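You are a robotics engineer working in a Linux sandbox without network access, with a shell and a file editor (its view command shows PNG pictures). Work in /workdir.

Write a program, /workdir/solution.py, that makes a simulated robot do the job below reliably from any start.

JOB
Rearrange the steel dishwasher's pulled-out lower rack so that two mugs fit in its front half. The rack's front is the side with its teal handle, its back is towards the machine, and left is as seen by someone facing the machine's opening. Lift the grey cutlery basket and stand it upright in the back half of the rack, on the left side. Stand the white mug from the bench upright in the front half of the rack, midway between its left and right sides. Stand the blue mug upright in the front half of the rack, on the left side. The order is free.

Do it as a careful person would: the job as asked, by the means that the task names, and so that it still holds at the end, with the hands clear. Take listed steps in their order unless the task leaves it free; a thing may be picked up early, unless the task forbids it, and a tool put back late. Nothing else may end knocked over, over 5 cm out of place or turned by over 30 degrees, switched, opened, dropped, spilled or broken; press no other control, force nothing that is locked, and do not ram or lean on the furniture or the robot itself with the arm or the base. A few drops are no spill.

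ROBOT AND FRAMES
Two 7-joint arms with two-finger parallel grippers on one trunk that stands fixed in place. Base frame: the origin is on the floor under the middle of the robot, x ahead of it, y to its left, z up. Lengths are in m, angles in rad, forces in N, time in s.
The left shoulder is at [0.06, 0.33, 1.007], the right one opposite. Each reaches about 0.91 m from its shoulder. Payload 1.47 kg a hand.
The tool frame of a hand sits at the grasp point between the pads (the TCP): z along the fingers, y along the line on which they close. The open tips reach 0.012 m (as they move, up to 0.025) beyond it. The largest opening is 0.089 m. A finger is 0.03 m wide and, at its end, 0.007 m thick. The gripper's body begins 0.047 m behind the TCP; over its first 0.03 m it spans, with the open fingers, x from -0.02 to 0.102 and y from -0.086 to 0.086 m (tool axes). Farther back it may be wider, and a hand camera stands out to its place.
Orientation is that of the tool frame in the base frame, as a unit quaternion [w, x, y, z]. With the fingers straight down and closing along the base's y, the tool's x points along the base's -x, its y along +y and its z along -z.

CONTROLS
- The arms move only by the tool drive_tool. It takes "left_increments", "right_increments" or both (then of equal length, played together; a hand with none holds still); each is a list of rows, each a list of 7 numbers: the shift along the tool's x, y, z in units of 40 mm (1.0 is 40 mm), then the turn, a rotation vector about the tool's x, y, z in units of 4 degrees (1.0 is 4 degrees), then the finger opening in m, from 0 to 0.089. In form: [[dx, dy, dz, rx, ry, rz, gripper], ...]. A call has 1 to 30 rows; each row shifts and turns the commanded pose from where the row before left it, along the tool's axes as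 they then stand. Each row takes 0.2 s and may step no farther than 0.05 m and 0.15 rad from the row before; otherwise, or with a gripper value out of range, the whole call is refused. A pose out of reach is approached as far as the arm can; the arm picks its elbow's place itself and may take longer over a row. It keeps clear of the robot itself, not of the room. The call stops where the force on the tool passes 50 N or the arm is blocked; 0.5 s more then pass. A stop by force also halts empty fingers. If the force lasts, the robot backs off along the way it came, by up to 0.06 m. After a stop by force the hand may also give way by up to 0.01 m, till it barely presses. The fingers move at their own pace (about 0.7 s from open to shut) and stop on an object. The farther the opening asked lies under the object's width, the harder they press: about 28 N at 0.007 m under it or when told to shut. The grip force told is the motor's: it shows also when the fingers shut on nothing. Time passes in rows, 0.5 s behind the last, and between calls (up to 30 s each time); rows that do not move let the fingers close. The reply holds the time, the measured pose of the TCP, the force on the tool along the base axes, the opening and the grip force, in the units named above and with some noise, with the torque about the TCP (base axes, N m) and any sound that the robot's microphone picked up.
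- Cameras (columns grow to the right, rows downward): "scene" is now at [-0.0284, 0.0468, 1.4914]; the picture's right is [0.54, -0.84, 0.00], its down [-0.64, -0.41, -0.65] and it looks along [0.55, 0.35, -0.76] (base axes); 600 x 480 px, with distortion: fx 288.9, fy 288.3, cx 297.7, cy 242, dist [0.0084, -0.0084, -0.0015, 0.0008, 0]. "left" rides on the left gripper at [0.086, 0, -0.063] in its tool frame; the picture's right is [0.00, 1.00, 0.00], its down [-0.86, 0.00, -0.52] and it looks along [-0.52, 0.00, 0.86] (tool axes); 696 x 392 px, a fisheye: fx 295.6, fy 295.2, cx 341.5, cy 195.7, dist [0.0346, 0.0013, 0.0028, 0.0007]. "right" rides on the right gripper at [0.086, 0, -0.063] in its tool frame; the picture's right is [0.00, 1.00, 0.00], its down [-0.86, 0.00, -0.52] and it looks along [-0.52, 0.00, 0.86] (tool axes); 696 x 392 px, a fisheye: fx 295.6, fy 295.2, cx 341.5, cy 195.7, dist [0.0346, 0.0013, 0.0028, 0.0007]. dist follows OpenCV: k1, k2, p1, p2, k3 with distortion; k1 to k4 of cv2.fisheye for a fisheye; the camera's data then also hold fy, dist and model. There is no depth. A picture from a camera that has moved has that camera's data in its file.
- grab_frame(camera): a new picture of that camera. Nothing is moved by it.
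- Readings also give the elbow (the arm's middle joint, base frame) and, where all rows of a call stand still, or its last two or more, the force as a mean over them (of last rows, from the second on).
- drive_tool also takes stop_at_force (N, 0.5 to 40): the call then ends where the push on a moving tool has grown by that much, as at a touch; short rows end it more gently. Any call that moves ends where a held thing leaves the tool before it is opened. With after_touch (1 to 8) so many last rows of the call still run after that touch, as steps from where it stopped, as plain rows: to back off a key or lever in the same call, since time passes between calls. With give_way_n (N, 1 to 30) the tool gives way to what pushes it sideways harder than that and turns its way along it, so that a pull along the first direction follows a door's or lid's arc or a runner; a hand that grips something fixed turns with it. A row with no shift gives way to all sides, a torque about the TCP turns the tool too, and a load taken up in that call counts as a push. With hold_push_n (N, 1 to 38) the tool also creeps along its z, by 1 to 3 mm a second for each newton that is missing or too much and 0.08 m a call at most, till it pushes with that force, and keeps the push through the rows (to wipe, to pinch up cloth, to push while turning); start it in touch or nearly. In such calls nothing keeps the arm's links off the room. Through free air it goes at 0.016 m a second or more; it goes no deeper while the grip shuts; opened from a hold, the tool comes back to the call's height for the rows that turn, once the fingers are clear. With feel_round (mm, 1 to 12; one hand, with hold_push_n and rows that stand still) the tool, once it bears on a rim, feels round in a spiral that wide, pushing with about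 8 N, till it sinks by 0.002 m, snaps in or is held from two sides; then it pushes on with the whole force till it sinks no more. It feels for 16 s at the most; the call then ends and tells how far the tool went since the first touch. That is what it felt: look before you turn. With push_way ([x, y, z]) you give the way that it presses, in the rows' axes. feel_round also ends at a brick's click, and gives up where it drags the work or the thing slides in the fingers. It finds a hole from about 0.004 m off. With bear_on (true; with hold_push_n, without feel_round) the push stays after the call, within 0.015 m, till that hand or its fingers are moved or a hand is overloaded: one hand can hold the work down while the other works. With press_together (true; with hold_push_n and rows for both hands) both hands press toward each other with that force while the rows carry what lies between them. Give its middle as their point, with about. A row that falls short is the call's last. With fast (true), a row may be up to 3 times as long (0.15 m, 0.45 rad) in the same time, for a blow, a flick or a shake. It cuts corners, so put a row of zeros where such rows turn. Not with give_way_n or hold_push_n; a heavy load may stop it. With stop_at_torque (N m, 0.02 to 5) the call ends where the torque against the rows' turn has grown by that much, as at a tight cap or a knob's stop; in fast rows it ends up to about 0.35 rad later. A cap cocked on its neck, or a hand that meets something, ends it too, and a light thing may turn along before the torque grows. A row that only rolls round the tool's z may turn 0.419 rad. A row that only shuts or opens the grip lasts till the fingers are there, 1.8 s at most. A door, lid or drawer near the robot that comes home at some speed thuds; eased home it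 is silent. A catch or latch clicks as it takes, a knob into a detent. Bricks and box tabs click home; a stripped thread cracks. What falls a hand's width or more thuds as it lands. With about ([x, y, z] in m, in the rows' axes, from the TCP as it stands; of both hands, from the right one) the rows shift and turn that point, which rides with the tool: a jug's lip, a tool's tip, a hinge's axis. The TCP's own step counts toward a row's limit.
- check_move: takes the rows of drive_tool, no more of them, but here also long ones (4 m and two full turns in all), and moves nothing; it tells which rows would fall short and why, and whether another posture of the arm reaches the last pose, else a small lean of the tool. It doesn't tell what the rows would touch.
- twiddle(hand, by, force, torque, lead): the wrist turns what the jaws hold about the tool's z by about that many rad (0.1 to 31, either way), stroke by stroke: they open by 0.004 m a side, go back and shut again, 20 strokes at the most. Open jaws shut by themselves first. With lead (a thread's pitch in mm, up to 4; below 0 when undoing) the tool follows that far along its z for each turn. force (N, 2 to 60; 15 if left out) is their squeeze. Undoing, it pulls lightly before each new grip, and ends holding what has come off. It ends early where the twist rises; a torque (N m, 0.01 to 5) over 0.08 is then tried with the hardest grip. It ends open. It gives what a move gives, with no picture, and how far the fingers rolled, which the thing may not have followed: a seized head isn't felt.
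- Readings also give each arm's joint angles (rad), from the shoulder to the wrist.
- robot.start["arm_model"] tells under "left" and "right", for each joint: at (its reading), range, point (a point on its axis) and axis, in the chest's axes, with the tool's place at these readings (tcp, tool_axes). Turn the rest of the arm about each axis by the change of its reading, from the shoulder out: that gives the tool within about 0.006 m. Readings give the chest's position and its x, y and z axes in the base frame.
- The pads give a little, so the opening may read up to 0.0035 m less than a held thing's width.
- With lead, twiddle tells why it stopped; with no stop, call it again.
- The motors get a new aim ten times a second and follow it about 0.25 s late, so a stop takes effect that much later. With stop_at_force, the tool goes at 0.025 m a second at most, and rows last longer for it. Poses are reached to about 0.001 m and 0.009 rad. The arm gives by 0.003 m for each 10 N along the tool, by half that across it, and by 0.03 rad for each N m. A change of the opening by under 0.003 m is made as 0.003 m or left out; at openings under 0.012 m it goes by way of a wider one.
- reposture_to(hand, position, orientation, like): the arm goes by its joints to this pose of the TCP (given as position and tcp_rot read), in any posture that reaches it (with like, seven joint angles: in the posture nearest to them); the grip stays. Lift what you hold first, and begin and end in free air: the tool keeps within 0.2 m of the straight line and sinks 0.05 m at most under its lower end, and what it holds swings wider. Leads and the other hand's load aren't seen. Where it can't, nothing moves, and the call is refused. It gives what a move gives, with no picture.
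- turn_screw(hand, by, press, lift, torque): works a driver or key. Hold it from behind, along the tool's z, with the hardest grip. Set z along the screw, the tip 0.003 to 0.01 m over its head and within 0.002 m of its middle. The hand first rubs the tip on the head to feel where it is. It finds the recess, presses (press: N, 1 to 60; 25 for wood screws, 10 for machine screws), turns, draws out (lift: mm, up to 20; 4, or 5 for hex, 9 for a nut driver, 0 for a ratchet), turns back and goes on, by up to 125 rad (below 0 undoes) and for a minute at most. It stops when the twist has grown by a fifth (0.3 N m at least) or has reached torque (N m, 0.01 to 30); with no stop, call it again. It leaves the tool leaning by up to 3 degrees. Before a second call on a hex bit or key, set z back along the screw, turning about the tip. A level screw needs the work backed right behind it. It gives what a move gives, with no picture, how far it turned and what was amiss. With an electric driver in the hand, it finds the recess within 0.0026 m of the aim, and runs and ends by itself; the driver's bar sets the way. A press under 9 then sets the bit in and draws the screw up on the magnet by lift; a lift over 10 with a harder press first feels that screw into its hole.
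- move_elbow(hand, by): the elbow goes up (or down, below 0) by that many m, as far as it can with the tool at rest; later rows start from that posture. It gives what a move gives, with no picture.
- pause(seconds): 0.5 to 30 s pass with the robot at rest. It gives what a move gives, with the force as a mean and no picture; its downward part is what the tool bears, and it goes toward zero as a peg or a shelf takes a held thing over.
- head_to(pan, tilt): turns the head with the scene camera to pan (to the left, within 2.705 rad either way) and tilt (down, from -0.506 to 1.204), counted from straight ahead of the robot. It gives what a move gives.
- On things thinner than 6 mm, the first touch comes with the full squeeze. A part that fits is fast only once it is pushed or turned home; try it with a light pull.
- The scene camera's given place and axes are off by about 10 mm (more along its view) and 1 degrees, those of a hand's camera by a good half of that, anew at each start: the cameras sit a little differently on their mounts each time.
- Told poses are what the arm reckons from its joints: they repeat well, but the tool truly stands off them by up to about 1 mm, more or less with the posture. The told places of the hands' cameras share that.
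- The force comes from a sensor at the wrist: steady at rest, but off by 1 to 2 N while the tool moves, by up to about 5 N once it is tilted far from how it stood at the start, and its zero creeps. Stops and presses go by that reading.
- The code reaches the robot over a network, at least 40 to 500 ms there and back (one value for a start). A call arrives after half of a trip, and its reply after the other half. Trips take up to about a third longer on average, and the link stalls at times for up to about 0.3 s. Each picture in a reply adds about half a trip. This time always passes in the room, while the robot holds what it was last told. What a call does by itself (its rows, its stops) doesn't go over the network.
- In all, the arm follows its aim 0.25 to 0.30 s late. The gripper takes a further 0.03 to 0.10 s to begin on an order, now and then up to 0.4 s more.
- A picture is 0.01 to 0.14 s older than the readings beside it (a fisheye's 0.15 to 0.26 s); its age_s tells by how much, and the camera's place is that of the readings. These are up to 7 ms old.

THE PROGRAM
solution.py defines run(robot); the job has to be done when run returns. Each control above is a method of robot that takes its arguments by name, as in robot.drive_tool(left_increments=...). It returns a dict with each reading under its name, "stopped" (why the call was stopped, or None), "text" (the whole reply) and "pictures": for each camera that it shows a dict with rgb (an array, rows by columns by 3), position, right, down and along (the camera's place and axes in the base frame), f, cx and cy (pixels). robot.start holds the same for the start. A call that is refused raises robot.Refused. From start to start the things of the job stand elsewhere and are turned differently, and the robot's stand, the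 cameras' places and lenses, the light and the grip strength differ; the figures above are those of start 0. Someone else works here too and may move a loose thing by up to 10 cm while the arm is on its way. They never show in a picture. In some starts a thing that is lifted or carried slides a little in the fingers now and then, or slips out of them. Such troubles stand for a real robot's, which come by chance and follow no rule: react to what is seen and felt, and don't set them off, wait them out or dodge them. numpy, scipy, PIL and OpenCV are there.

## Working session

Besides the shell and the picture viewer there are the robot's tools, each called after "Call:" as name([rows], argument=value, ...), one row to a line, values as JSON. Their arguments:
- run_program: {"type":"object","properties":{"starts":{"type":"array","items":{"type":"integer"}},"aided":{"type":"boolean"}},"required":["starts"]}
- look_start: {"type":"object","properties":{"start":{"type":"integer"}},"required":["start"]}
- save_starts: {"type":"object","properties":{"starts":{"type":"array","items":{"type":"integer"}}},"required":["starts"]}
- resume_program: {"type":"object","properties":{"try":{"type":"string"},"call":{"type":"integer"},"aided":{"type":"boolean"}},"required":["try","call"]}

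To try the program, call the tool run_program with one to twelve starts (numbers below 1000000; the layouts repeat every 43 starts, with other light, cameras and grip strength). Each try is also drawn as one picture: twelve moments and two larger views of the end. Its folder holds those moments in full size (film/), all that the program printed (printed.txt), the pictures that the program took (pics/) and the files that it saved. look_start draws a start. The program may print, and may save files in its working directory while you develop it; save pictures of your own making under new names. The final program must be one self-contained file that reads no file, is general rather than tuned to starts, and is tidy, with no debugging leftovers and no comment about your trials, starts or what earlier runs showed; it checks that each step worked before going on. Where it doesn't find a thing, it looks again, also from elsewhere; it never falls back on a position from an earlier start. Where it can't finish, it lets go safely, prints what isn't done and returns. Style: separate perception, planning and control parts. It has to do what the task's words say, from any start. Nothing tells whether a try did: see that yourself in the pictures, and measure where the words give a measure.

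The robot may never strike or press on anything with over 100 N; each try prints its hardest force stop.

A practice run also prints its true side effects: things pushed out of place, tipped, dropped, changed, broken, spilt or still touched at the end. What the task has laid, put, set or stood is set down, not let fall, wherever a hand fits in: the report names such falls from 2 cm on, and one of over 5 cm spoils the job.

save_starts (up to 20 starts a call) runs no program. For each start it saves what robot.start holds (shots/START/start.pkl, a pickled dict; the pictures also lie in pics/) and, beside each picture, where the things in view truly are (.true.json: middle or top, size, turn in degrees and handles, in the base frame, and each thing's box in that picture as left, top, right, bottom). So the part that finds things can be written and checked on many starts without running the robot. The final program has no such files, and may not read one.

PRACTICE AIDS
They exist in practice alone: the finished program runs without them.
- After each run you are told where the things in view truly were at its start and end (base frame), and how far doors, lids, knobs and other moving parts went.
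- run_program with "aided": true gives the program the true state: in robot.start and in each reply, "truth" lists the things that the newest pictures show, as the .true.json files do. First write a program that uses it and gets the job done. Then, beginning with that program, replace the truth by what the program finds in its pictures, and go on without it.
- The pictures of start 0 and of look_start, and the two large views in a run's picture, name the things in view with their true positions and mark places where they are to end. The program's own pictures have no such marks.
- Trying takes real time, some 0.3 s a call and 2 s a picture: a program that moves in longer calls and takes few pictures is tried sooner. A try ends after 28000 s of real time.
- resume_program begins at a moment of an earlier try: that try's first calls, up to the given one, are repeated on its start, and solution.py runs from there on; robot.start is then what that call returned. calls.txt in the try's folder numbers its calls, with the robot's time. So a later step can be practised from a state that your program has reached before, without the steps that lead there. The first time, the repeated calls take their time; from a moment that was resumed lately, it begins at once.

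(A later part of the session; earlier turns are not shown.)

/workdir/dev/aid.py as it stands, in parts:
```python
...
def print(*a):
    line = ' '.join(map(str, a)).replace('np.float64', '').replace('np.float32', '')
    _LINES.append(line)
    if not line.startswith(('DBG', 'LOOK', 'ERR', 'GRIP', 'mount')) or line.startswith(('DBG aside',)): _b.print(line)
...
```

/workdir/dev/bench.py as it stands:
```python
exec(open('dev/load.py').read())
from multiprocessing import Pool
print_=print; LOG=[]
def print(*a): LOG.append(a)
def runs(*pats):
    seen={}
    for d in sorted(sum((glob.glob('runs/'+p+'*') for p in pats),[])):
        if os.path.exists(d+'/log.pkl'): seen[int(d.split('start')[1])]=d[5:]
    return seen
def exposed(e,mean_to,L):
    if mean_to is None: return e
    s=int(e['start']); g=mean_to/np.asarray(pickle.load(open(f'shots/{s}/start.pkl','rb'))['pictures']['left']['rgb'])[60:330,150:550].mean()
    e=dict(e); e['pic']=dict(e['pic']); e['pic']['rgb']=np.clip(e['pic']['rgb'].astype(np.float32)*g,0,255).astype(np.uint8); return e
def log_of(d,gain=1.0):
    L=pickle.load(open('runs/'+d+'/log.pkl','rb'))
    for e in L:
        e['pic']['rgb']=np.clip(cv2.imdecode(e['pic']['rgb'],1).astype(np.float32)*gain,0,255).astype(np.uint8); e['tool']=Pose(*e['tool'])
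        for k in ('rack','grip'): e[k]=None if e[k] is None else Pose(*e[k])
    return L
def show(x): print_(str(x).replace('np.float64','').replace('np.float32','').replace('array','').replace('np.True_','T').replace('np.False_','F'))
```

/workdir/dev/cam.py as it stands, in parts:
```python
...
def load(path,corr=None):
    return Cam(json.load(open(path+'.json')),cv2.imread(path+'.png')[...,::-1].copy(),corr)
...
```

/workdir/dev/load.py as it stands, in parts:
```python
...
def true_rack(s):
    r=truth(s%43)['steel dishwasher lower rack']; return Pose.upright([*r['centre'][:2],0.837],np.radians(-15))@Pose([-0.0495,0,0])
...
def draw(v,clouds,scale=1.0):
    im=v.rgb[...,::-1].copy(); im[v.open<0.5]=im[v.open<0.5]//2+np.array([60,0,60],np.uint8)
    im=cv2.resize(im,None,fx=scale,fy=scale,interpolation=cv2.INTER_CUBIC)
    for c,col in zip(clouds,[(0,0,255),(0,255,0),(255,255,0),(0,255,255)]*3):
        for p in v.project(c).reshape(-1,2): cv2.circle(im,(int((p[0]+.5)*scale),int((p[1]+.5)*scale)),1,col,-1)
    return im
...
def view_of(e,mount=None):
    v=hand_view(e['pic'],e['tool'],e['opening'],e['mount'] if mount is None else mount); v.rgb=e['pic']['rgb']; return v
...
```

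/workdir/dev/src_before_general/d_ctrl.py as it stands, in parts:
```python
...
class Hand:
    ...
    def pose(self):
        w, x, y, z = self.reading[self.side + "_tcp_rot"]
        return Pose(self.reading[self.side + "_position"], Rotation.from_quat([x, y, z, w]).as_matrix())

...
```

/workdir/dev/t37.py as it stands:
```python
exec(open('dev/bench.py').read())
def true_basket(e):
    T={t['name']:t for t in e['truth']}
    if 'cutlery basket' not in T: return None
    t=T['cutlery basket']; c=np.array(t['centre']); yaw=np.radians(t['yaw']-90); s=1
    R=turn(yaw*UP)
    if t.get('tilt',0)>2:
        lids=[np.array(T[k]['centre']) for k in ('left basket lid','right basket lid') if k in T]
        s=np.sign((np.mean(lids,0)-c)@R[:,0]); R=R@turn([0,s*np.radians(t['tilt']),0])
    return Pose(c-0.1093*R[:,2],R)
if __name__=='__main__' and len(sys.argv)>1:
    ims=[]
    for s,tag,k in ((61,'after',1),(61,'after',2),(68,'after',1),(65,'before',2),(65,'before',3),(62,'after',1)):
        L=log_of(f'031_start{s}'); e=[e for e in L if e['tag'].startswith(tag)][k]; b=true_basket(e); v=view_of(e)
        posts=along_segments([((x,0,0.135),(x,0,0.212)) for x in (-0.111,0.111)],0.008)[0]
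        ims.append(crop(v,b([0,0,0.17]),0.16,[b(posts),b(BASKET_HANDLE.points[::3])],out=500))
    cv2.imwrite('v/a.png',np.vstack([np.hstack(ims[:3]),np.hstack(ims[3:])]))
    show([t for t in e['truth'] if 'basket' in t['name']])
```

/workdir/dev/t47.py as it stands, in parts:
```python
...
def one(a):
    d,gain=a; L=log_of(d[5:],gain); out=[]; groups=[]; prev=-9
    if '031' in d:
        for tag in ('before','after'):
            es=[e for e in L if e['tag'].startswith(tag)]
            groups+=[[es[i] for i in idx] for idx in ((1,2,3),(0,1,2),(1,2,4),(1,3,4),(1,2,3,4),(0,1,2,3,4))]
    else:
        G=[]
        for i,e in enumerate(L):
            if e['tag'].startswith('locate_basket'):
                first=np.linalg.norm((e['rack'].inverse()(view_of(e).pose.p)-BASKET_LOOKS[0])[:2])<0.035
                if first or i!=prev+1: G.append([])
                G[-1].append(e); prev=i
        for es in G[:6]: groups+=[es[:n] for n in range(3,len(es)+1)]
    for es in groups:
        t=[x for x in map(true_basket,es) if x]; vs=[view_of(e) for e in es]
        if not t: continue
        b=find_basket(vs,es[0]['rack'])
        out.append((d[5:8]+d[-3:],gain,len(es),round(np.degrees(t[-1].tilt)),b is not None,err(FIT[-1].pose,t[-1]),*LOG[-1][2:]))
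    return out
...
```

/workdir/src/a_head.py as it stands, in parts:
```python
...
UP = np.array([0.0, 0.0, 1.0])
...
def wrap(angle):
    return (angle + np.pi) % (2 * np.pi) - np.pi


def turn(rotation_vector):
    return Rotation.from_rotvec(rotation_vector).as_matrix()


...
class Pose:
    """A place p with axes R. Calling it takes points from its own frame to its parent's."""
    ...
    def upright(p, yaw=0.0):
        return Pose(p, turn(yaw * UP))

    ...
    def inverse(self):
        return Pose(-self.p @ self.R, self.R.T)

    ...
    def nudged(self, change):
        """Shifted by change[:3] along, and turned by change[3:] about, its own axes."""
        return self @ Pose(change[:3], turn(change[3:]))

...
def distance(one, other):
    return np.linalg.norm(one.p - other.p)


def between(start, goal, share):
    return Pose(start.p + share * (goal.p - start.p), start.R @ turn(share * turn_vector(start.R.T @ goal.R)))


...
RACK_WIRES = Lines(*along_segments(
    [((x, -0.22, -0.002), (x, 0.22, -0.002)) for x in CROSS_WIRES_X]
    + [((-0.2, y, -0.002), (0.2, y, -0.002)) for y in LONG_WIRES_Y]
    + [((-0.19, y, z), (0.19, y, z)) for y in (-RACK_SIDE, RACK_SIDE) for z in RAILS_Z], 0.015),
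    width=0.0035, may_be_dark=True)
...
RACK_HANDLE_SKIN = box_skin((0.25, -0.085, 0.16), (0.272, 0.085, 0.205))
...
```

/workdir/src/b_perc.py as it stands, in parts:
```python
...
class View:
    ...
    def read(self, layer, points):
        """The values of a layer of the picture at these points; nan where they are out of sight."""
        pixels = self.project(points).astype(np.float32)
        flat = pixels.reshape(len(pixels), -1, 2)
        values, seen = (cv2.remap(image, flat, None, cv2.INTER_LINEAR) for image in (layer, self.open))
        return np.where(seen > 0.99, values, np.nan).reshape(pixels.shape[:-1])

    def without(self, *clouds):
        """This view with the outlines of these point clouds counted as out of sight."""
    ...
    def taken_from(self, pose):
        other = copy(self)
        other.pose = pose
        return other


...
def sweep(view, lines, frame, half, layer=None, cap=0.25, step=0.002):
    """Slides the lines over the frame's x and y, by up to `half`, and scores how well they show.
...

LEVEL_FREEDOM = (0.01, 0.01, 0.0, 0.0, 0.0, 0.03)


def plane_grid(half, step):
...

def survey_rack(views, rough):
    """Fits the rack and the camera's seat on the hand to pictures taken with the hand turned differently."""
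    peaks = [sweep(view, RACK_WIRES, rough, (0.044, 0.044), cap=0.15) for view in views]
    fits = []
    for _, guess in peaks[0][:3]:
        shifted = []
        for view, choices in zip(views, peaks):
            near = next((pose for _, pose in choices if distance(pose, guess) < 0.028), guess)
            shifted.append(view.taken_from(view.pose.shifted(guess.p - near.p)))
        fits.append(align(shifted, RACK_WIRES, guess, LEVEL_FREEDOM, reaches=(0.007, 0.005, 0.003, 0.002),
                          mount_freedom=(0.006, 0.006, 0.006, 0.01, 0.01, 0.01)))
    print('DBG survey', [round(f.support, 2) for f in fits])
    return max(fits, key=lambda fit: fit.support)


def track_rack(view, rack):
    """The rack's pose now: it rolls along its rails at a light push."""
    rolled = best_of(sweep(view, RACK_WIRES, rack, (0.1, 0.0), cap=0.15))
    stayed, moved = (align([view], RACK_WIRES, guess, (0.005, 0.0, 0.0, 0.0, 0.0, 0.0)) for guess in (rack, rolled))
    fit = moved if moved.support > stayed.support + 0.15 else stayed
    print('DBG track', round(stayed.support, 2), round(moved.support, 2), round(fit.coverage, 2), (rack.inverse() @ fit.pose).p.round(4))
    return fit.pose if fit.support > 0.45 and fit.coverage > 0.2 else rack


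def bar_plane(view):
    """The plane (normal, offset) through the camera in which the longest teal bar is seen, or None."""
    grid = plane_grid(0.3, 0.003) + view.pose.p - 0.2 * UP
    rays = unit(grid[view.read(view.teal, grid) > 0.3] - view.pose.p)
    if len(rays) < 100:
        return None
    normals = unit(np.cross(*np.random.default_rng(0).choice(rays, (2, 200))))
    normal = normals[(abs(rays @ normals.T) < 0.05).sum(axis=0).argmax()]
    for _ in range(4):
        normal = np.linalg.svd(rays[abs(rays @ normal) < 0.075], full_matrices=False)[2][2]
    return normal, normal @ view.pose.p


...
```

View /workdir/v/a.png

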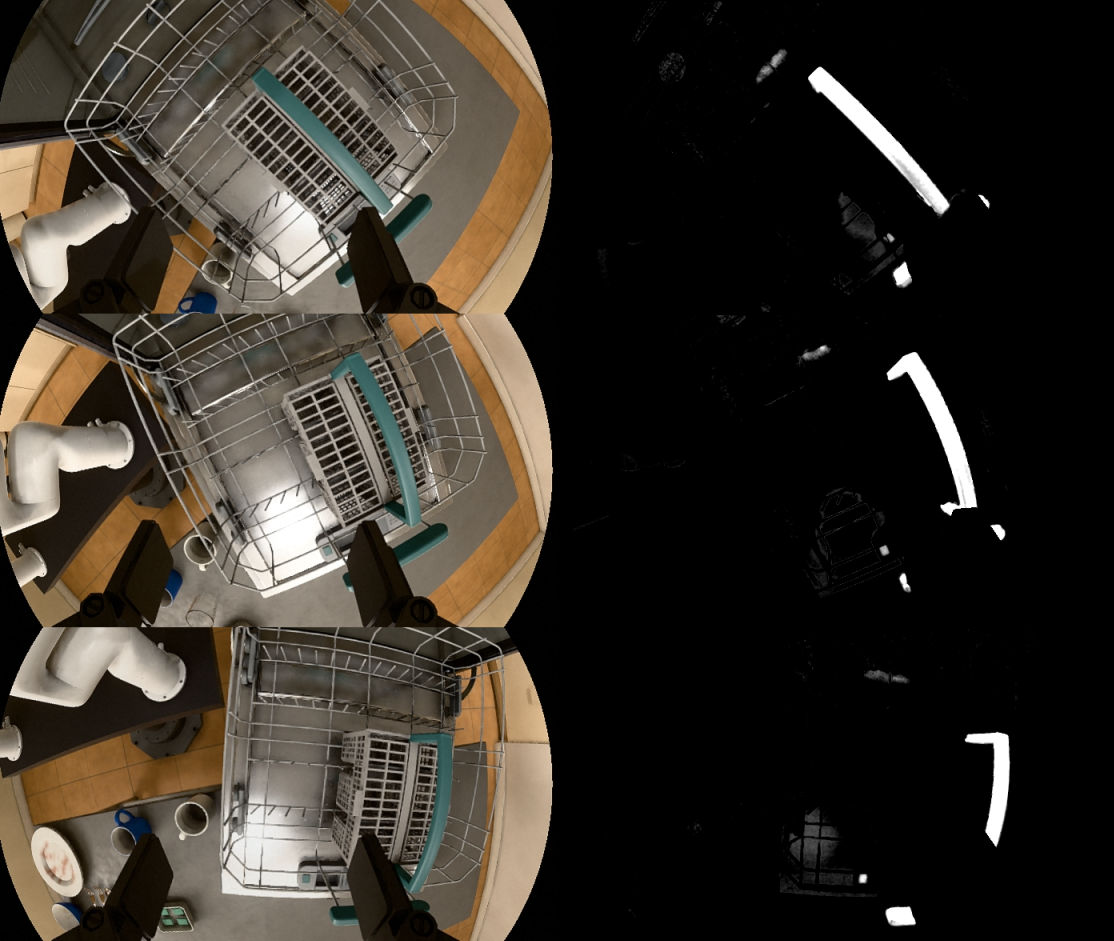

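```bash
cd /workdir && head -10 runs/031_start61/all.txt | grep -v LOOK; cat > dev/t48.py <<'EOF'
exec(open('dev/t37.py').read().split("if __name__")[0])
L=log_of('033_start61'); t=true_rack(61)
es=[e for e in L if e['tag'].startswith('survey')]; rough=es[0]['rack']
show(('rough',t.inverse()(rough.p),np.degrees(rough.yaw-t.yaw)))
vs=[view_of(e) for e in es]
for v in vs: show([(round(s,2),(1000*t.inverse()(p.p))[:2].round().tolist()) for s,p in sweep(v,RACK_WIRES,rough,(0.044,0.044),cap=0.15)[:6]])
good=[e for e in log_of('031_start61') if e['tag'].startswith('before')][0]['mount']
ims=[draw(view_of(e,good),[t(RACK_WIRES.points)]) for e in es]
cv2.imwrite('v/a.png',np.vstack([np.hstack(ims[:2]),np.hstack(ims[2:])]))
EOF
python3 dev/t48.py; grep -H -A1 "DBG survey" runs/02[6-9]*/all.txt runs/03[0-3]*/all.txt | grep -v '^--' | paste - - | sed -e 's/runs.//g' -e 's/.all.txt//g' | awk '{$0=$0; print}' | sed -e 's/[0-9]*_start[0-9]*-ERR survey rack//' -e 's/tilt.*//' -e 's/DBG survey//' -e 's/[()]//g' | cut -c1-90
```

```text
DBG spot 0.24 0.08
DBG survey [(0.55), (0.41), (0.55)]
ERR survey rack [-0.3 -0.   0. ] yaw 0.4 tilt 0.0 None
mount [0.0062 0.0024 0.0028 0.0014 0.0127 0.0017]
('rough', ([-0.0035,  0.0102,  0.    ]), (0.999999999999995))
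[((0.31), [0.0, 14.0]), ((0.24), [1.0, -34.0]), ((0.23), [1.0, -16.0]), ((0.22), [30.0, 15.0]), ((0.21), [-38.0, 14.0]), ((0.19), [-0.0, 42.0])]
[((0.23), [-13.0, 4.0]), ((0.16), [23.0, 3.0]), ((0.14), [-43.0, 3.0]), ((0.13), [11.0, 2.0]), ((0.13), [-13.0, -20.0]), ((0.13), [-14.0, 40.0])]
[((0.18), [1.0, -18.0]), ((0.18), [31.0, -17.0]), ((0.17), [31.0, -9.0]), ((0.15), [-39.0, -18.0]), ((0.13), [13.0, -18.0]), ((0.12), [0.0, 26.0])]
[((0.22), [35.0, -13.0]), ((0.21), [-9.0, -14.0]), ((0.16), [-33.0, -12.0]), ((0.13), [15.0, -14.0]), ((0.13), [-3.0, -34.0]), ((0.13), [-0.0, 50.0])]
026_start106: [0.58, 0.58, 0.43]	 [ 0.6 -1.8  0. ] yaw -0.0 
026_start18: [0.5, 0.36, 0.5]	 [-0.1 -2.1  0. ] yaw 0.2 
026_start53: [0.53, 0.53, 0.24]	 [-1.2  0.   0. ] yaw 0.3 
026_start64: [0.49, 0.35, 0.31]	 [ 0.9 -1.5  0. ] yaw -0.0 
026_start74: [0.57, 0.57, 0.33]	 [ 2.1 -0.8  0. ] yaw -0.4 
026_start88: [0.57, 0.39, 0.5]	 [ 0.6 -1.5  0. ] yaw -0.1 
026_start91: [0.6, 0.43, 0.42]	 [ 0.9 -1.2  0. ] yaw 0.1 
026_start99: [0.56, 0.39, 0.42]	 [ 0.3 -1.   0. ] yaw -0.0 
027_start114: [0.57, 0.44, 0.36]	 [ 0.  -0.6  0. ] yaw 0.1 
027_start18: [0.51, 0.31, 0.31]	 [ 0.4 -2.1  0. ] yaw 0.0 
027_start22: [0.51, 0.37, 0.51]	 [ 0.6 -0.9  0. ] yaw -0.2 
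027_start25: [0.59, 0.45, 0.59]	 [ 1.4 -1.   0. ] yaw 0.0 
027_start27: [0.59, 0.59, 0.32]	 [ 0.6 -3.   0. ] yaw -0.2 
027_start66: [0.59, 0.59, 0.38]	 [ 0.4 -2.3  0. ] yaw 0.1 
027_start67: [0.48, 0.38, 0.4]	 [-1.2 -0.9  0. ] yaw 0.5 
027_start89: [0.45, 0.34, 0.44]	 [-1.1 -0.2  0. ] yaw 1.0 
028_start20: [0.53, 0.53, 0.37]	 [-0.8 -2.1  0. ] yaw 0.4 
028_start21: [0.57, 0.41, 0.57]	 [0.1 0.2 0. ] yaw 0.2 
028_start23: [0.58, 0.41, 0.42]	 [-0.1 -0.8  0. ] yaw 0.4 
028_start26: [0.56, 0.34, 0.55]	 [ 1.1 -1.1  0. ] yaw 0.0 
028_start28: [0.54, 0.39, 0.4]	 [ 0.2 -0.3  0. ] yaw 0.3 
028_start29: [0.54, 0.39, 0.4]	 [ 2.2 -0.6  0. ] yaw -0.4 
028_start32: [0.56, 0.45, 0.37]	 [-0.1 -1.2  0. ] yaw 0.1 
028_start43: [0.51, 0.51, 0.35]	 [-0.4  1.   0. ] yaw 0.2 
028_start44: [0.47, 0.47, 0.48]	 [-1.3 -0.6  0. ] yaw 0.2 
028_start45: [0.55, 0.55, 0.4]	 [ 0.7 -0.9  0. ] yaw 0.2 
028_start46: [0.55, 0.36, 0.55]	 [-0.2 -1.   0. ] yaw 0.1 
028_start47: [0.55, 0.55, 0.4]	 [ 0.7 -0.4  0. ] yaw 0.2 
029_start48: [0.57, 0.42, 0.57]	 [ 2.1 -0.3  0. ] yaw -0.0 
029_start49: [0.59, 0.59, 0.37]	 [ 2. -0.  0.] yaw -0.2 
029_start50: [0.57, 0.48, 0.42]	 [ 0.  -0.6  0. ] yaw 0.3 
029_start51: [0.56, 0.56, 0.33]	 [ 0.2 -0.4  0. ] yaw 0.3 
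029_start52: [0.5, 0.5, 0.49]	 [-1.5 -0.7  0. ] yaw 0.3 
029_start54: [0.52, 0.43, 0.38]	 [-0.4 -1.6  0. ] yaw 0.3 
029_start72: [0.58, 0.58, 0.38]	 [ 2.2 -0.6  0. ] yaw -0.1 
029_start86: [0.53, 0.53, 0.53]	 [-0.2 -0.4  0. ] yaw 0.5 
030_start55: [0.56, 0.44, 0.43]	 [ 0.7 -0.6  0. ] yaw -0.1 
030_start56: [0.6, 0.59, 0.36]	 [ 1.5 -1.9  0. ] yaw 0.1 
030_start57: [0.59, 0.46, 0.35]	 [ 0.3 -1.8  0. ] yaw 0.2 
030_start58: [0.55, 0.47, 0.44]	 [ 0.9 -0.5  0. ] yaw -0.3 
030_start59: [0.56, 0.46, 0.39]	 [ 1.1 -0.7  0. ] yaw -0.0 
030_start60: [0.45, 0.57, 0.57]	 [ 0.6 -0.6  0. ] yaw -0.2 
031_start61: [0.55, 0.41, 0.55]	 [-0.3 -0.   0. ] yaw 0.4 
031_start62: [0.62, 0.34, 0.62]	 [ 3.5 -1.3  0. ] yaw -0.2 
031_start63: [0.55, 0.36, 0.44]	 [-0.  -1.1  0. ] yaw -0.1 
031_start65: [0.57, 0.44, 0.4]	 [ 0.4 -0.5  0. ] yaw -0.1 
031_start68: [0.57, 0.57, 0.32]	 [ 0.7 -0.6  0. ] yaw 0.2 
031_start69: [0.57, 0.57, 0.42]	 [ 1.6 -0.7  0. ] yaw -0.2 
031_start70: [0.58, 0.58, 0.46]	 [ 0.4 -0.8  0. ] yaw -0.1 
031_start71: [0.58, 0.48, 0.42]	 [ 0.7 -1.6  0. ] yaw -0.2 
032_start55: [0.55, 0.45, 0.42]	 [ 0.9 -0.4  0. ] yaw -0.1 
032_start56: [0.57, 0.57, 0.29]	 [ 2.1 -2.1  0. ] yaw -0.2 
032_start57: [0.61, 0.38, 0.38]	 [-0.4 -1.3  0. ] yaw 0.3 
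032_start60: [0.56, 0.56, 0.39]	 [ 0.1 -1.1  0. ] yaw 0.0 
032_start73: [0.49, 0.36, 0.35]	 [ 0.9 -0.5  0. ] yaw -0.4 
032_start75: [0.48, 0.43, 0.42]	 [ 0.  -0.5  0. ] yaw 0.1 
033_start55: [0.58, 0.46, 0.38]	 [ 1.3 -0.2  0. ] yaw -0.4 
033_start58: [0.55, 0.46, 0.41]	 [ 0.8 -0.3  0. ] yaw -0.3 
033_start59: [0.54, 0.44, 0.41]	 [ 1.7 -0.5  0. ] yaw -0.2 
033_start61: [0.4, 0.45, 0.45]	 [ -5.7 -22.2   0. ] yaw 0.4 
033_start62: [0.62, 0.49, 0.43]	 [ 1.9 -1.1  0. ] yaw 0.2 
033_start63: [0.57, 0.3, 0.43]	 [-0.  -0.9  0. ] yaw -0.1 
033_start65: [0.55, 0.44, 0.55]	 [ 0.4 -1.1  0. ] yaw 0.1 
033_start69: [0.57, 0.42, 0.57]	 [ 1.4 -0.6  0. ] yaw -0.1 
033_start70: [0.57, 0.57, 0.57]	 [ 0.9 -0.7  0. ] yaw -0.3 
033_start71: [0.57, 0.42, 0.42]	 [ 0.2 -1.5  0. ] yaw 0.1 
```

View /workdir/v/a.png

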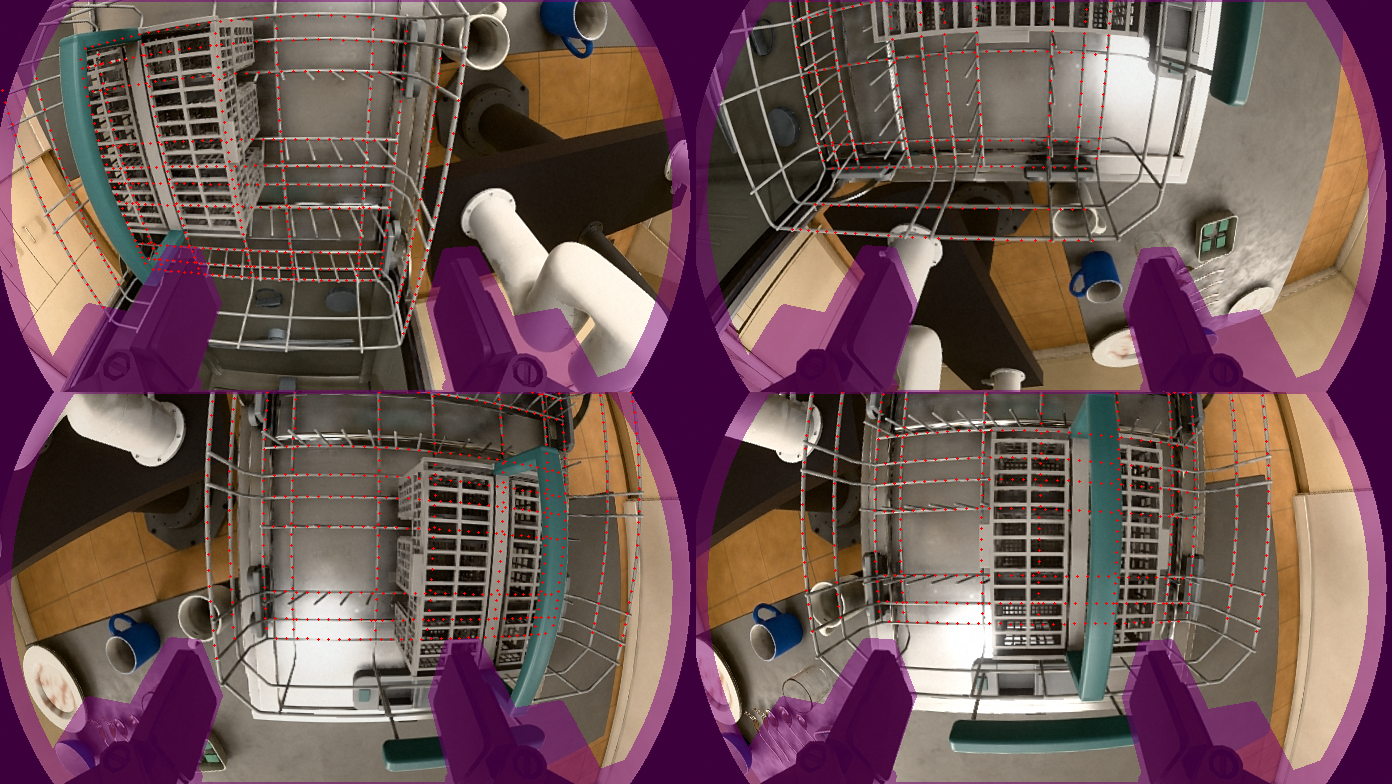

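```bash
cd /workdir && python3 - <<'EOF'
p='src/b_perc.py'; s=open(p).read()
a=s.index('def survey_rack'); b=s.index('def track_rack')
open('dev/old_survey.py','w').write(s[a:b].replace('def survey_rack','def old_survey'))
s=s[:a]+'''def survey_guesses(views, rough):
    """Guesses of the rack's pose, the best first, each with the views shifted so that they show it there.

    A camera that sits off shows the rack shifted, and that shift turns with the hand: the rack lies
    midway between where the first and the third picture, which face opposite ways, show it.
    """
    peaks = [sweep(view, RACK_WIRES, rough, (0.05, 0.05), cap=0.15) for view in views]
    guesses = []
    for (_, one), (_, other) in product(peaks[0], peaks[2]):
        rack, shifted, total = between(one, other, 0.5), [], 0.0
        for view, choices in zip(views, peaks):
            expected = rack.shifted(turn((view.pose.yaw - views[0].pose.yaw) * UP) @ (one.p - rack.p))
            score, seen = max([(0.05, expected)] + [(score, pose) for score, pose in choices
                                                    if distance(pose, expected) < 0.012], key=lambda pair: pair[0])
            shifted.append(view.taken_from(view.pose.shifted(rack.p - seen.p)))
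            total += score
        guesses.append((total - 300 * distance(one, rack) ** 2, rack, shifted))
    return [guess[1:] for guess in sorted(guesses, key=lambda guess: -guess[0])]


def survey_rack(views, rough):
    """Fits the rack and the camera's seat on the hand to pictures taken with the hand turned differently."""
    fits = [align(shifted, RACK_WIRES, guess, LEVEL_FREEDOM, reaches=(0.007, 0.005, 0.003, 0.002),
                  mount_freedom=(0.006, 0.006, 0.006, 0.01, 0.01, 0.01))
            for guess, shifted in survey_guesses(views, rough)[:5]]
    print('DBG survey', [round(f.support, 2) for f in fits])
    return max(fits, key=lambda fit: fit.support)


'''+s[b:]
open(p,'w').write(s)
EOF
cat > dev/t49.py <<'EOF'
exec(open('dev/t37.py').read().split("if __name__")[0]); exec(open('dev/old_survey.py').read())
gain=float(sys.argv[1]); sig=float(sys.argv[2]); reps=int(sys.argv[3]); old=len(sys.argv)>4
_al=align; FIT=[]
def align(*a,**k):
    f=_al(*a,**k); FIT.append(f); return f
def one(d):
    L=log_of(d,gain); s=int(d.split('start')[1]); t=true_rack(s); out=[]
    es=[e for e in L if e['tag'].startswith('survey')][-4:]; rough=es[0]['rack']
    m=next(e['mount'] for e in L if abs(e['mount']).sum()>0)
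    if d=='033_start61': m=np.array([0.0062,0.0024,0.0028,0.0014,0.0127,0.0017])
    rng=np.random.default_rng(s)
    for rep in range(reps):
        vs=[view_of(e) for e in es]; r=rough; new=m
        if sig:
            new=rng.normal(size=6)*sig*np.array([.0035,.0035,.0035,.007,.007,.007])
            for v in vs: v.told=v.told.nudged(m)@Pose().nudged(new).inverse(); v.pose=v.told
            r=Pose.upright(t.p+[*rng.normal(size=2)*0.008,0],t.yaw+rng.normal()*0.012)
        FIT.clear(); t0=time.time(); f=(old_survey if old else survey_rack)(vs,r)
        ok=[distance(x.pose,t)<0.006 for x in FIT]
        out.append((d[1:3]+d[-3:],round(1000*distance(f.pose,t),1),round(f.support,2),ok.index(True) if any(ok) else -1,round(f.support-max([x.support for x,o in zip(FIT,ok) if not o] or [0]),2),(1000*new).round().tolist(),round(time.time()-t0,1),m))
    return out
D=list(runs('026','027','028','029','030','031','032','033').values())
with Pool(2) as p: R=sum(p.map(one,D),[])
show((len(R),'bad',sum(r[1]>6 for r in R),'time',max(r[6] for r in R)))
for r in R:
    if r[1]>6: show(r[:6])
show(('rank',np.bincount([r[3]+1 for r in R]))); show(('margin',np.sort([r[4] for r in R if r[1]<=6])[:10])); show(('support',np.sort([r[2] for r in R if r[1]<=6])[:10]))
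if not sig: show(('mount sd',np.std([r[7] for r in R],axis=0),abs(np.array([r[7] for r in R])).max(0)))
EOF
time python3 dev/t49.py 1.0 0 1
```

```text
(51, 'bad', np.int64(0), 'time', 8.7)
('rank', ([ 0, 51]))
('margin', ([0.06, 0.07, 0.08, 0.08, 0.09, 0.09, 0.09, 0.09, 0.09, 0.1 ]))
('support', ([0.45, 0.47, 0.49, 0.5 , 0.5 , 0.5 , 0.51, 0.51, 0.51, 0.52]))
('mount sd', ([0.0038, 0.0038, 0.0067, 0.0067, 0.0065, 0.0066]), ([0.0082, 0.0093, 0.0171, 0.021 , 0.0143, 0.0171]))
real	2m39.081s
user	5m0.968s
sys	0m2.142s
```

```bash
cd /workdir && sed -i 's/in survey_guesses(views, rough)\[:5\]\]/in survey_guesses(views, rough)[:3]]/' src/b_perc.py && export OMP_NUM_THREADS=1 OPENBLAS_NUM_THREADS=1 && time python3 dev/t49.py 1.0 1.7 3 && python3 dev/t49.py 1.0 1.7 1 old | head -1
```

```text
(153, 'bad', np.int64(1), 'time', 2.0)
('28t26', (16.8), (0.37), 2, (0.0), [-11.0, -18.0, 7.0, 19.0, 16.0, -5.0])
('rank', ([  0, 150,   1,   2]))
('margin', ([0.03, 0.04, 0.06, 0.07, 0.08, 0.08, 0.08, 0.08, 0.08, 0.08]))
('support', ([0.46, 0.46, 0.46, 0.46, 0.46, 0.47, 0.47, 0.47, 0.48, 0.48]))
(51, 'bad', np.int64(9), 'time', 2.0)
real	2m28.189s
user	4m18.088s
sys	0m3.245s
```

```bash
cd /workdir && export OMP_NUM_THREADS=1 OPENBLAS_NUM_THREADS=1 && python3 dev/t49.py 1.5 1.0 1; python3 dev/t49.py 0.55 1.0 1
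cat > dev/t42.py <<'EOF'
exec(open('dev/t37.py').read().split("if __name__")[0])
L=log_of('033_start65')
es=[e for e in L if e['tag'].startswith('locate_basket')][3:6]
ims=[]
for e in es:
    b=true_basket(e); v=view_of(e).without(e['rack'](RACK_HANDLE_SKIN))
    ims.append(np.hstack([v.rgb[...,::-1],(v.teal*v.open*255)[...,None].repeat(3,2).astype(np.uint8)]))
    pl=bar_plane(v); show((pl, b(np.array([[-.1,0,.2],[.1,0,.2]]))@pl[0]-pl[1]))
cv2.imwrite('v/a.png',cv2.resize(np.vstack(ims),None,fx=.8,fy=.8,interpolation=cv2.INTER_AREA))
EOF
python3 dev/t42.py
```

```text
(51, 'bad', np.int64(1), 'time', 2.0)
('28t44', (7.7), (0.51), -1, (0.0), [5.0, 0.0, 1.0, 8.0, 6.0, 4.0])
('rank', ([ 1, 50]))
('margin', ([0.02, 0.06, 0.07, 0.08, 0.08, 0.08, 0.09, 0.09, 0.1 , 0.1 ]))
('support', ([0.3 , 0.45, 0.47, 0.49, 0.49, 0.49, 0.49, 0.49, 0.5 , 0.52]))
(51, 'bad', np.int64(1), 'time', 1.9)
('28t44', (7.5), (0.52), 0, (0.0), [5.0, 0.0, 1.0, 8.0, 6.0, 4.0])
('rank', ([ 0, 51]))
('margin', ([0.03, 0.07, 0.08, 0.08, 0.08, 0.1 , 0.1 , 0.1 , 0.1 , 0.11]))
('support', ([0.46, 0.46, 0.49, 0.49, 0.49, 0.49, 0.5 , 0.51, 0.52, 0.52]))
((([-0.0086, -0.9237,  0.3829]), (-0.2521645736767183)), ([-0.0059,  0.0403]))
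((([ 0.2583,  0.9267, -0.2729]), (0.40422004738941686)), ([0.0009, 0.0029]))
((([ 0.551 ,  0.8343, -0.016 ]), (0.6924595982460625)), ([-0.0499,  0.0133]))
```

View /workdir/v/a.png

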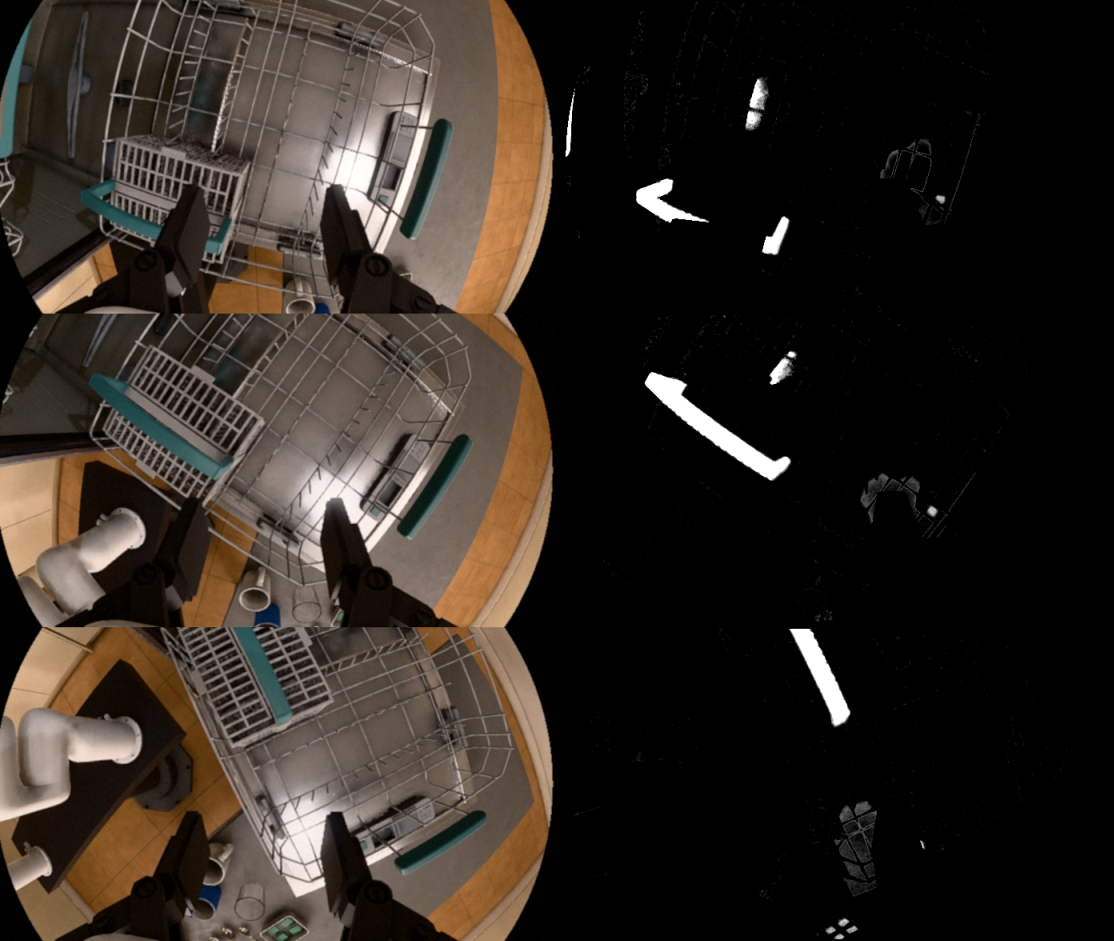

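```bash
cd /workdir && export OMP_NUM_THREADS=1 OPENBLAS_NUM_THREADS=1 && sed -i 's/rays = unit(grid\[view.read(view.teal, grid) > 0.3\]/rays = unit(grid[view.read(view.teal, grid) > 0.5]/' src/b_perc.py && rm -rf runs/_x && mkdir -p v/bad && mv runs/033_start61 v/bad/ && python3 dev/t47.py 1.0,1.5,0.6 031 032 033; mv v/bad/033_start61 runs/
cat > dev/t50.py <<'EOF'
exec(open('dev/t37.py').read().split("if __name__")[0])
d='028_start44'; L=log_of(d); t=true_rack(44)
es=[e for e in L if e['tag'].startswith('survey')][-4:]; m=next(e['mount'] for e in L if abs(e['mount']).sum()>0); show(m)
rng=np.random.default_rng(44); vs=[view_of(e) for e in es]
new=rng.normal(size=6)*np.array([.0035,.0035,.0035,.007,.007,.007]); show(new)
for v in vs: v.told=v.told.nudged(m)@Pose().nudged(new).inverse(); v.pose=v.told
r=Pose.upright(t.p+[*rng.normal(size=2)*0.008,0],t.yaw+rng.normal()*0.012)
for g,sh in survey_guesses(vs,r)[:4]:
    f=align(sh, RACK_WIRES, g, LEVEL_FREEDOM, reaches=(0.007, 0.005, 0.003, 0.002),mount_freedom=(0.006, 0.006, 0.006, 0.01, 0.01, 0.01))
    show((t.inverse()(g.p),np.degrees(g.yaw-t.yaw),'->',t.inverse()(f.pose.p),np.degrees(f.pose.yaw-t.yaw),f.support,f.mount))
    for k in range(2):
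        f=align([v.taken_from(v.told.nudged(f.mount)) for v in vs], RACK_WIRES, f.pose, LEVEL_FREEDOM, reaches=(0.005, 0.003, 0.002),mount_freedom=(0.006, 0.006, 0.006, 0.01, 0.01, 0.01))
        show(('    again',t.inverse()(f.pose.p),np.degrees(f.pose.yaw-t.yaw),f.support,f.mount))
EOF
python3 dev/t50.py
```

```text
('n', 480, 'rejected', 2, 'wrong accepted', np.int64(1))
('031t62', 1.0, 3, 0, True, (([4., 3., 1.]), ([-3.,  1.,  0.])), (0.72), (0.62), ([ 3.4,  3.7, -0.3]))
('031t62', 1.0, 3, 0, False, (([ -1., -11.,  -1.]), ([ 0., -1., -1.])), (0.77), (0.57), ([ 6. , -7.6, -0.4]))
('031t62', 1.5, 3, 0, False, (([  1., -10.,   0.]), ([ 1., -0., -1.])), (0.68), (0.61), ([ 2.8, -8.3, -1.3]))
[[-10.1    -4.5   -10.3  ]
 [ -7.948  -2.448  -8.672]
 [ -5.04   -1.4    -6.24 ]
 [ -0.7     0.4    -2.8  ]
 [  3.84    2.24    0.8  ]
 [  7.248   4.1     4.348]
 [  8.3     6.1     6.1  ]]
[0.67 0.67 0.67 0.67 0.68 0.68 0.69 0.7  0.7  0.7  0.71 0.72]
[ 0.0007 -0.0028  0.0065 -0.001   0.0028  0.0125]
[0.0051 0.0004 0.0011 0.008  0.0058 0.0041]
(([-0.0059, -0.0007,  0.    ]), (0.258634681631632), '->', ([-0.0022, -0.0012,  0.    ]), (0.2373469918192226), (0.46936481169196176), ([0.005 , 0.0004, 0.0012, 0.0083, 0.0059, 0.0036]))
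('    again', ([-0.0021, -0.0012,  0.    ]), (0.20810012820925602), (0.4713483146067416), ([0.005 , 0.0004, 0.0012, 0.0081, 0.0059, 0.0039]))
('    again', ([-0.0021, -0.0011,  0.    ]), (0.19912119452140545), (0.47191011235955055), ([0.005 , 0.0005, 0.0012, 0.0083, 0.0058, 0.004 ]))
(([-0.0009, -0.0007,  0.    ]), (0.258634681631632), '->', ([-0.0021, -0.0012,  0.    ]), (0.22487048530388962), (0.4718785151856018), ([0.005 , 0.0004, 0.0012, 0.0082, 0.0059, 0.0038]))
('    again', ([-0.0021, -0.0012,  0.    ]), (0.214954498159859), (0.4713483146067416), ([0.005 , 0.0003, 0.0012, 0.008 , 0.0059, 0.0039]))
('    again', ([-0.0021, -0.0012,  0.    ]), (0.19819978856940682), (0.4696629213483146), ([0.005 , 0.0005, 0.0012, 0.0084, 0.0058, 0.0041]))
(([ 0.0031, -0.0006,  0.    ]), (0.258634681631632), '->', ([-0.007 , -0.0025,  0.    ]), (1.922884124993319), (0.5228426395939086), ([ 0.0029, -0.    ,  0.0021,  0.0075,  0.0177, -0.0244]))
('    again', ([-0.007 , -0.0025,  0.    ]), (1.9344138276729648), (0.5211505922165821), ([ 0.003 ,  0.    ,  0.0021,  0.0077,  0.0176, -0.0246]))
('    again', ([-0.007 , -0.0025,  0.    ]), (1.926231654460282), (0.5211505922165821), ([ 0.003 ,  0.    ,  0.0021,  0.0077,  0.0175, -0.0245]))
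(([ 0.0291, -0.0005,  0.    ]), (0.258634681631632), '->', ([ 0.0313, -0.0014,  0.    ]), (2.1763677756823836), (0.4026186579378069), ([ 0.002 ,  0.0004,  0.0019,  0.0068,  0.0202, -0.0271]))
('    again', ([ 0.032 , -0.0014,  0.    ]), (2.009135383793279), (0.4196185286103542), ([ 0.0025,  0.0002,  0.0018,  0.0069,  0.0189, -0.0263]))
('    again', ([ 0.0301, -0.0017,  0.    ]), (2.613586386735256), (0.40556768558951967), ([ 0.0015,  0.0002,  0.0022,  0.0068,  0.0229, -0.0339]))
```

```bash
cd /workdir && export OMP_NUM_THREADS=1 OPENBLAS_NUM_THREADS=1 && cat > dev/t51.py <<'EOF'
exec(open('dev/t37.py').read().split("if __name__")[0])
_al=align; FIT=[]
def align(*a,**k):
    f=_al(*a,**k); FIT.append(f); return f
def one(d):
    s=int(d.split('start')[1]); t=true_rack(s); out=[]; rng=np.random.default_rng(s+1000)
    for gain,sig in ((1,1),(1,1.0),(1,1.6),(1,1.6),(1.4,1),(0.6,1)):
        L=log_of(d,gain)
        es=[e for e in L if e['tag'].startswith('survey')][-4:]
        m=next(e['mount'] for e in L if abs(e['mount']).sum()>0)
        if d=='033_start61': m=np.array([0.0062,0.0024,0.0028,0.0014,0.0127,0.0017])
        vs=[view_of(e) for e in es]
        new=rng.normal(size=6)*sig*np.array([.0038,.0038,.0067,.0067,.0067,.0067])
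        for v in vs: v.told=v.told.nudged(m)@Pose().nudged(new).inverse(); v.pose=v.told
        r=Pose.upright(t.p+[*rng.normal(size=2)*0.008,0],t.yaw+rng.normal()*0.012)
        FIT.clear(); survey_rack(vs,r)
        out.append((d,gain,sig,new,[(f.support,f.mount,t.inverse()(f.pose.p),wrap(f.pose.yaw-t.yaw)) for f in FIT]))
    return out
D=list(runs('026','027','028','029','030','031','032','033').values())
with Pool(2) as p: R=sum(p.map(one,D),[])
pickle.dump(R,open('v/sv.pkl','wb'))
EOF
time python3 dev/t51.py; cat > dev/t52.py <<'EOF'
import pickle,numpy as np
np.set_printoptions(suppress=True,precision=3,linewidth=160)
R=pickle.load(open('v/sv.pkl','rb')); S=np.array([.006,.006,.006,.01,.01,.01])
for w in (0,0.002,0.005,0.01,0.02):
  for b in (0,0.03,0.06,1):
    E=[]
    for d,g,sig,new,F in R:
        k=np.argmax([f[0]-w*((f[1]/S)**2).sum()+b*(i==0) for i,f in enumerate(F)]); E.append((np.linalg.norm(F[k][2]),abs(np.degrees(F[k][3])),sig))
    E=np.array(E); bad=(E[:,0]>0.005)|(E[:,1]>1.3)
    print(w,b,'bad sig1',bad[E[:,2]<1.2].sum(),'sig1.6',bad[E[:,2]>1.2].sum(),'gross',(E[:,0]>0.01).sum())
for d,g,sig,new,F in R:
    k=np.argmax([f[0] for f in F])
    if any(np.linalg.norm(F[i][2])>0.005 or abs(np.degrees(F[i][3]))>1.3 for i in (0,k)):
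        print(d,g,sig,(1000*new).round(),[(round(float(f[0]),2),int(((f[1]/S)**2).sum()),(1000*f[2][:2]).round().tolist(),round(float(np.degrees(f[3])),1)) for f in F])
EOF
python3 dev/t52.py
```

```text
0 0 bad sig1 4 sig1.6 6 gross 5
0 0.03 bad sig1 2 sig1.6 6 gross 5
0 0.06 bad sig1 1 sig1.6 7 gross 5
0 1 bad sig1 1 sig1.6 9 gross 6
0.002 0 bad sig1 4 sig1.6 6 gross 5
0.002 0.03 bad sig1 1 sig1.6 6 gross 5
0.002 0.06 bad sig1 1 sig1.6 7 gross 5
0.002 1 bad sig1 1 sig1.6 9 gross 6
0.005 0 bad sig1 1 sig1.6 6 gross 5
0.005 0.03 bad sig1 1 sig1.6 6 gross 5
0.005 0.06 bad sig1 1 sig1.6 6 gross 5
0.005 1 bad sig1 1 sig1.6 9 gross 6
0.01 0 bad sig1 1 sig1.6 6 gross 5
0.01 0.03 bad sig1 1 sig1.6 6 gross 5
0.01 0.06 bad sig1 1 sig1.6 6 gross 5
0.01 1 bad sig1 1 sig1.6 9 gross 6
0.02 0 bad sig1 2 sig1.6 9 gross 9
0.02 0.03 bad sig1 1 sig1.6 7 gross 7
0.02 0.06 bad sig1 1 sig1.6 7 gross 7
0.02 1 bad sig1 1 sig1.6 9 gross 7
026_start64 1 1.6 [ -4.   2. -26. -35.  17.  -2.] [(0.22, 35, [10.0, -12.0], 1.2), (0.23, 35, [10.0, -12.0], 1.2), (0.21, 17, [40.0, -14.0], -3.0)]
026_start74 1 1.6 [ -5.  -2.  18.   0. -14.   1.] [(0.35, 11, [42.0, 0.0], -0.4), (0.56, 11, [2.0, -0.0], -0.4), (0.3, 21, [2.0, 33.0], -0.2)]
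027_start67 0.6 1 [-2.  2.  3. -4. -2. -7.] [(0.48, 0, [-1.0, -1.0], 0.5), (0.5, 6, [-3.0, -3.0], 1.5), (0.36, 17, [19.0, 14.0], -0.9)]
028_start20 1 1.6 [-12.  14.   2. -24.   2.  -9.] [(0.36, 59, [-3.0, -3.0], 2.6), (0.45, 4, [17.0, 14.0], 0.2), (0.44, 9, [-18.0, 18.0], 0.4)]
028_start44 1 1.0 [ 7.  1.  6.  7.  1. -0.] [(0.52, 12, [-7.0, -3.0], 1.9), (0.41, 12, [32.0, -1.0], 2.0), (0.41, 3, [-1.0, -14.0], -0.3)]
028_start44 0.6 1 [-2.  5. -1.  4.  1. -3.] [(0.47, 0, [-2.0, -1.0], 0.2), (0.51, 13, [-7.0, -3.0], 1.9), (0.43, 7, [-0.0, 4.0], -1.0)]
028_start47 1 1.6 [ -1. -10. -27.   9.  -1.   2.] [(0.35, 26, [17.0, -11.0], -0.9), (0.34, 26, [17.0, -11.0], -0.9), (0.34, 26, [17.0, -11.0], -0.9)]
029_start52 1 1.0 [ -7.   1.   3. -11.  -0.   3.] [(0.49, 2, [-2.0, -2.0], 0.4), (0.41, 17, [18.0, 18.0], 1.0), (0.5, 5, [-5.0, -3.0], 1.3)]
029_start86 1 1.6 [ -7.   9.  21. -10.   7.   6.] [(0.31, 16, [18.0, 19.0], 0.1), (0.29, 24, [-12.0, 4.0], 1.1), (0.44, 15, [1.0, 0.0], 0.7)]
033_start61 1 1.6 [-7. -2. 13. -6. -8. -0.] [(0.44, 16, [-2.0, -0.0], 1.8), (0.48, 8, [-0.0, -1.0], 0.6), (0.3, 44, [34.0, 1.0], 3.0)]
033_start70 1 1.6 [-4.  1. 31. 11.  3. -1.] [(0.28, 44, [-4.0, 21.0], 3.2), (0.24, 49, [-16.0, 18.0], 2.2), (0.27, 44, [-10.0, -5.0], 2.8)]
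032_start75 1 1.6 [-9. -4. 28.  3.  1.  9.] [(0.27, 43, [-5.0, 19.0], 3.4), (0.27, 43, [-5.0, 19.0], 3.4), (0.28, 18, [-1.0, -43.0], 2.6)]
032_start75 1 1.6 [  8. -15.  18.   0.  -9.   4.] [(0.31, 22, [-6.0, 1.0], 1.0), (0.3, 46, [-10.0, -4.0], 2.6), (0.26, 53, [-4.0, 19.0], 2.8)]
real	5m13.718s
user	9m28.109s
sys	0m1.956s
```

```bash
cd /workdir && export OMP_NUM_THREADS=1 OPENBLAS_NUM_THREADS=1 && python3 - <<'EOF'
p='src/b_perc.py'; s=open(p).read()
a=s.index('def survey_rack'); b=s.index('def track_rack')
s=s[:a]+'''def survey_rack(views, rough):
    """Fits the rack and the camera's seat on the hand to pictures taken with the hand turned differently."""
    fits = []
    for depth in (0.0, 0.014, -0.014):
        guesses = survey_guesses([view.taken_from(view.pose @ Pose([0.0, 0.0, depth])) for view in views], rough)
        fits += [align(shifted, RACK_WIRES, guess, LEVEL_FREEDOM, reaches=(0.007, 0.005, 0.003, 0.002),
                       mount_freedom=MOUNT_FREEDOM) for guess, shifted in guesses[:2]]
    print('DBG survey', [round(f.support, 2) for f in fits])
    return max(fits, key=lambda fit: fit.support - 0.006 * ((fit.mount / MOUNT_FREEDOM) ** 2).sum())


'''+s[b:]
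s=s.replace('''LEVEL_FREEDOM = (0.01, 0.01, 0.0, 0.0, 0.0, 0.03)
''','''LEVEL_FREEDOM = (0.01, 0.01, 0.0, 0.0, 0.0, 0.03)
MOUNT_FREEDOM = (0.006, 0.006, 0.01, 0.01, 0.01, 0.01)
''')
open(p,'w').write(s)
EOF
sed -i 's/S=np.array(\[.006,.006,.006/S=np.array([.006,.006,.01/; s/for w in (0,0.002,0.005,0.01,0.02)/for w in (0,0.003,0.006,0.01,0.02)/; s/for b in (0,0.03,0.06,1)/for b in (0,0.03)/; s/k=np.argmax(\[f\[0\] for f in F\])/k=np.argmax([f[0]-0.006*((f[1]\/S)**2).sum() for f in F])/; s/for i in (0,k))/for i in (k,))/' dev/t52.py
(python3 dev/t51.py; python3 dev/t52.py) > v/sv.txt 2>&1 &
sleep 570; cat v/sv.txt
```

```text
0 0 bad sig1 4 sig1.6 3 gross 1
0 0.03 bad sig1 2 sig1.6 3 gross 1
0.003 0 bad sig1 2 sig1.6 3 gross 1
0.003 0.03 bad sig1 1 sig1.6 1 gross 1
0.006 0 bad sig1 0 sig1.6 2 gross 1
0.006 0.03 bad sig1 1 sig1.6 1 gross 1
0.01 0 bad sig1 0 sig1.6 1 gross 1
0.01 0.03 bad sig1 0 sig1.6 1 gross 1
0.02 0 bad sig1 0 sig1.6 4 gross 4
0.02 0.03 bad sig1 0 sig1.6 2 gross 2
028_start20 1 1.6 [-12.  14.   2. -24.   2.  -9.] [(0.37, 59, [-3.0, -3.0], 2.6), (0.45, 4, [17.0, 14.0], 0.2), (0.39, 18, [-18.0, -1.0], -0.0), (0.39, 18, [-18.0, -1.0], -0.0), (0.38, 19, [15.0, 17.0], 1.9), (0.34, 41, [-2.0, -3.0], 1.5)]
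028_start44 1 1.6 [-0.  9.  3.  3. -4.  4.] [(0.47, 2, [-2.0, -1.0], 0.2), (0.47, 2, [-2.0, -1.0], 0.2), (0.48, 6, [-2.0, -0.0], 0.4), (0.46, 6, [-2.0, -0.0], 0.4), (0.52, 9, [-7.0, -3.0], 2.0), (0.48, 5, [-2.0, 1.0], 0.3)]
```

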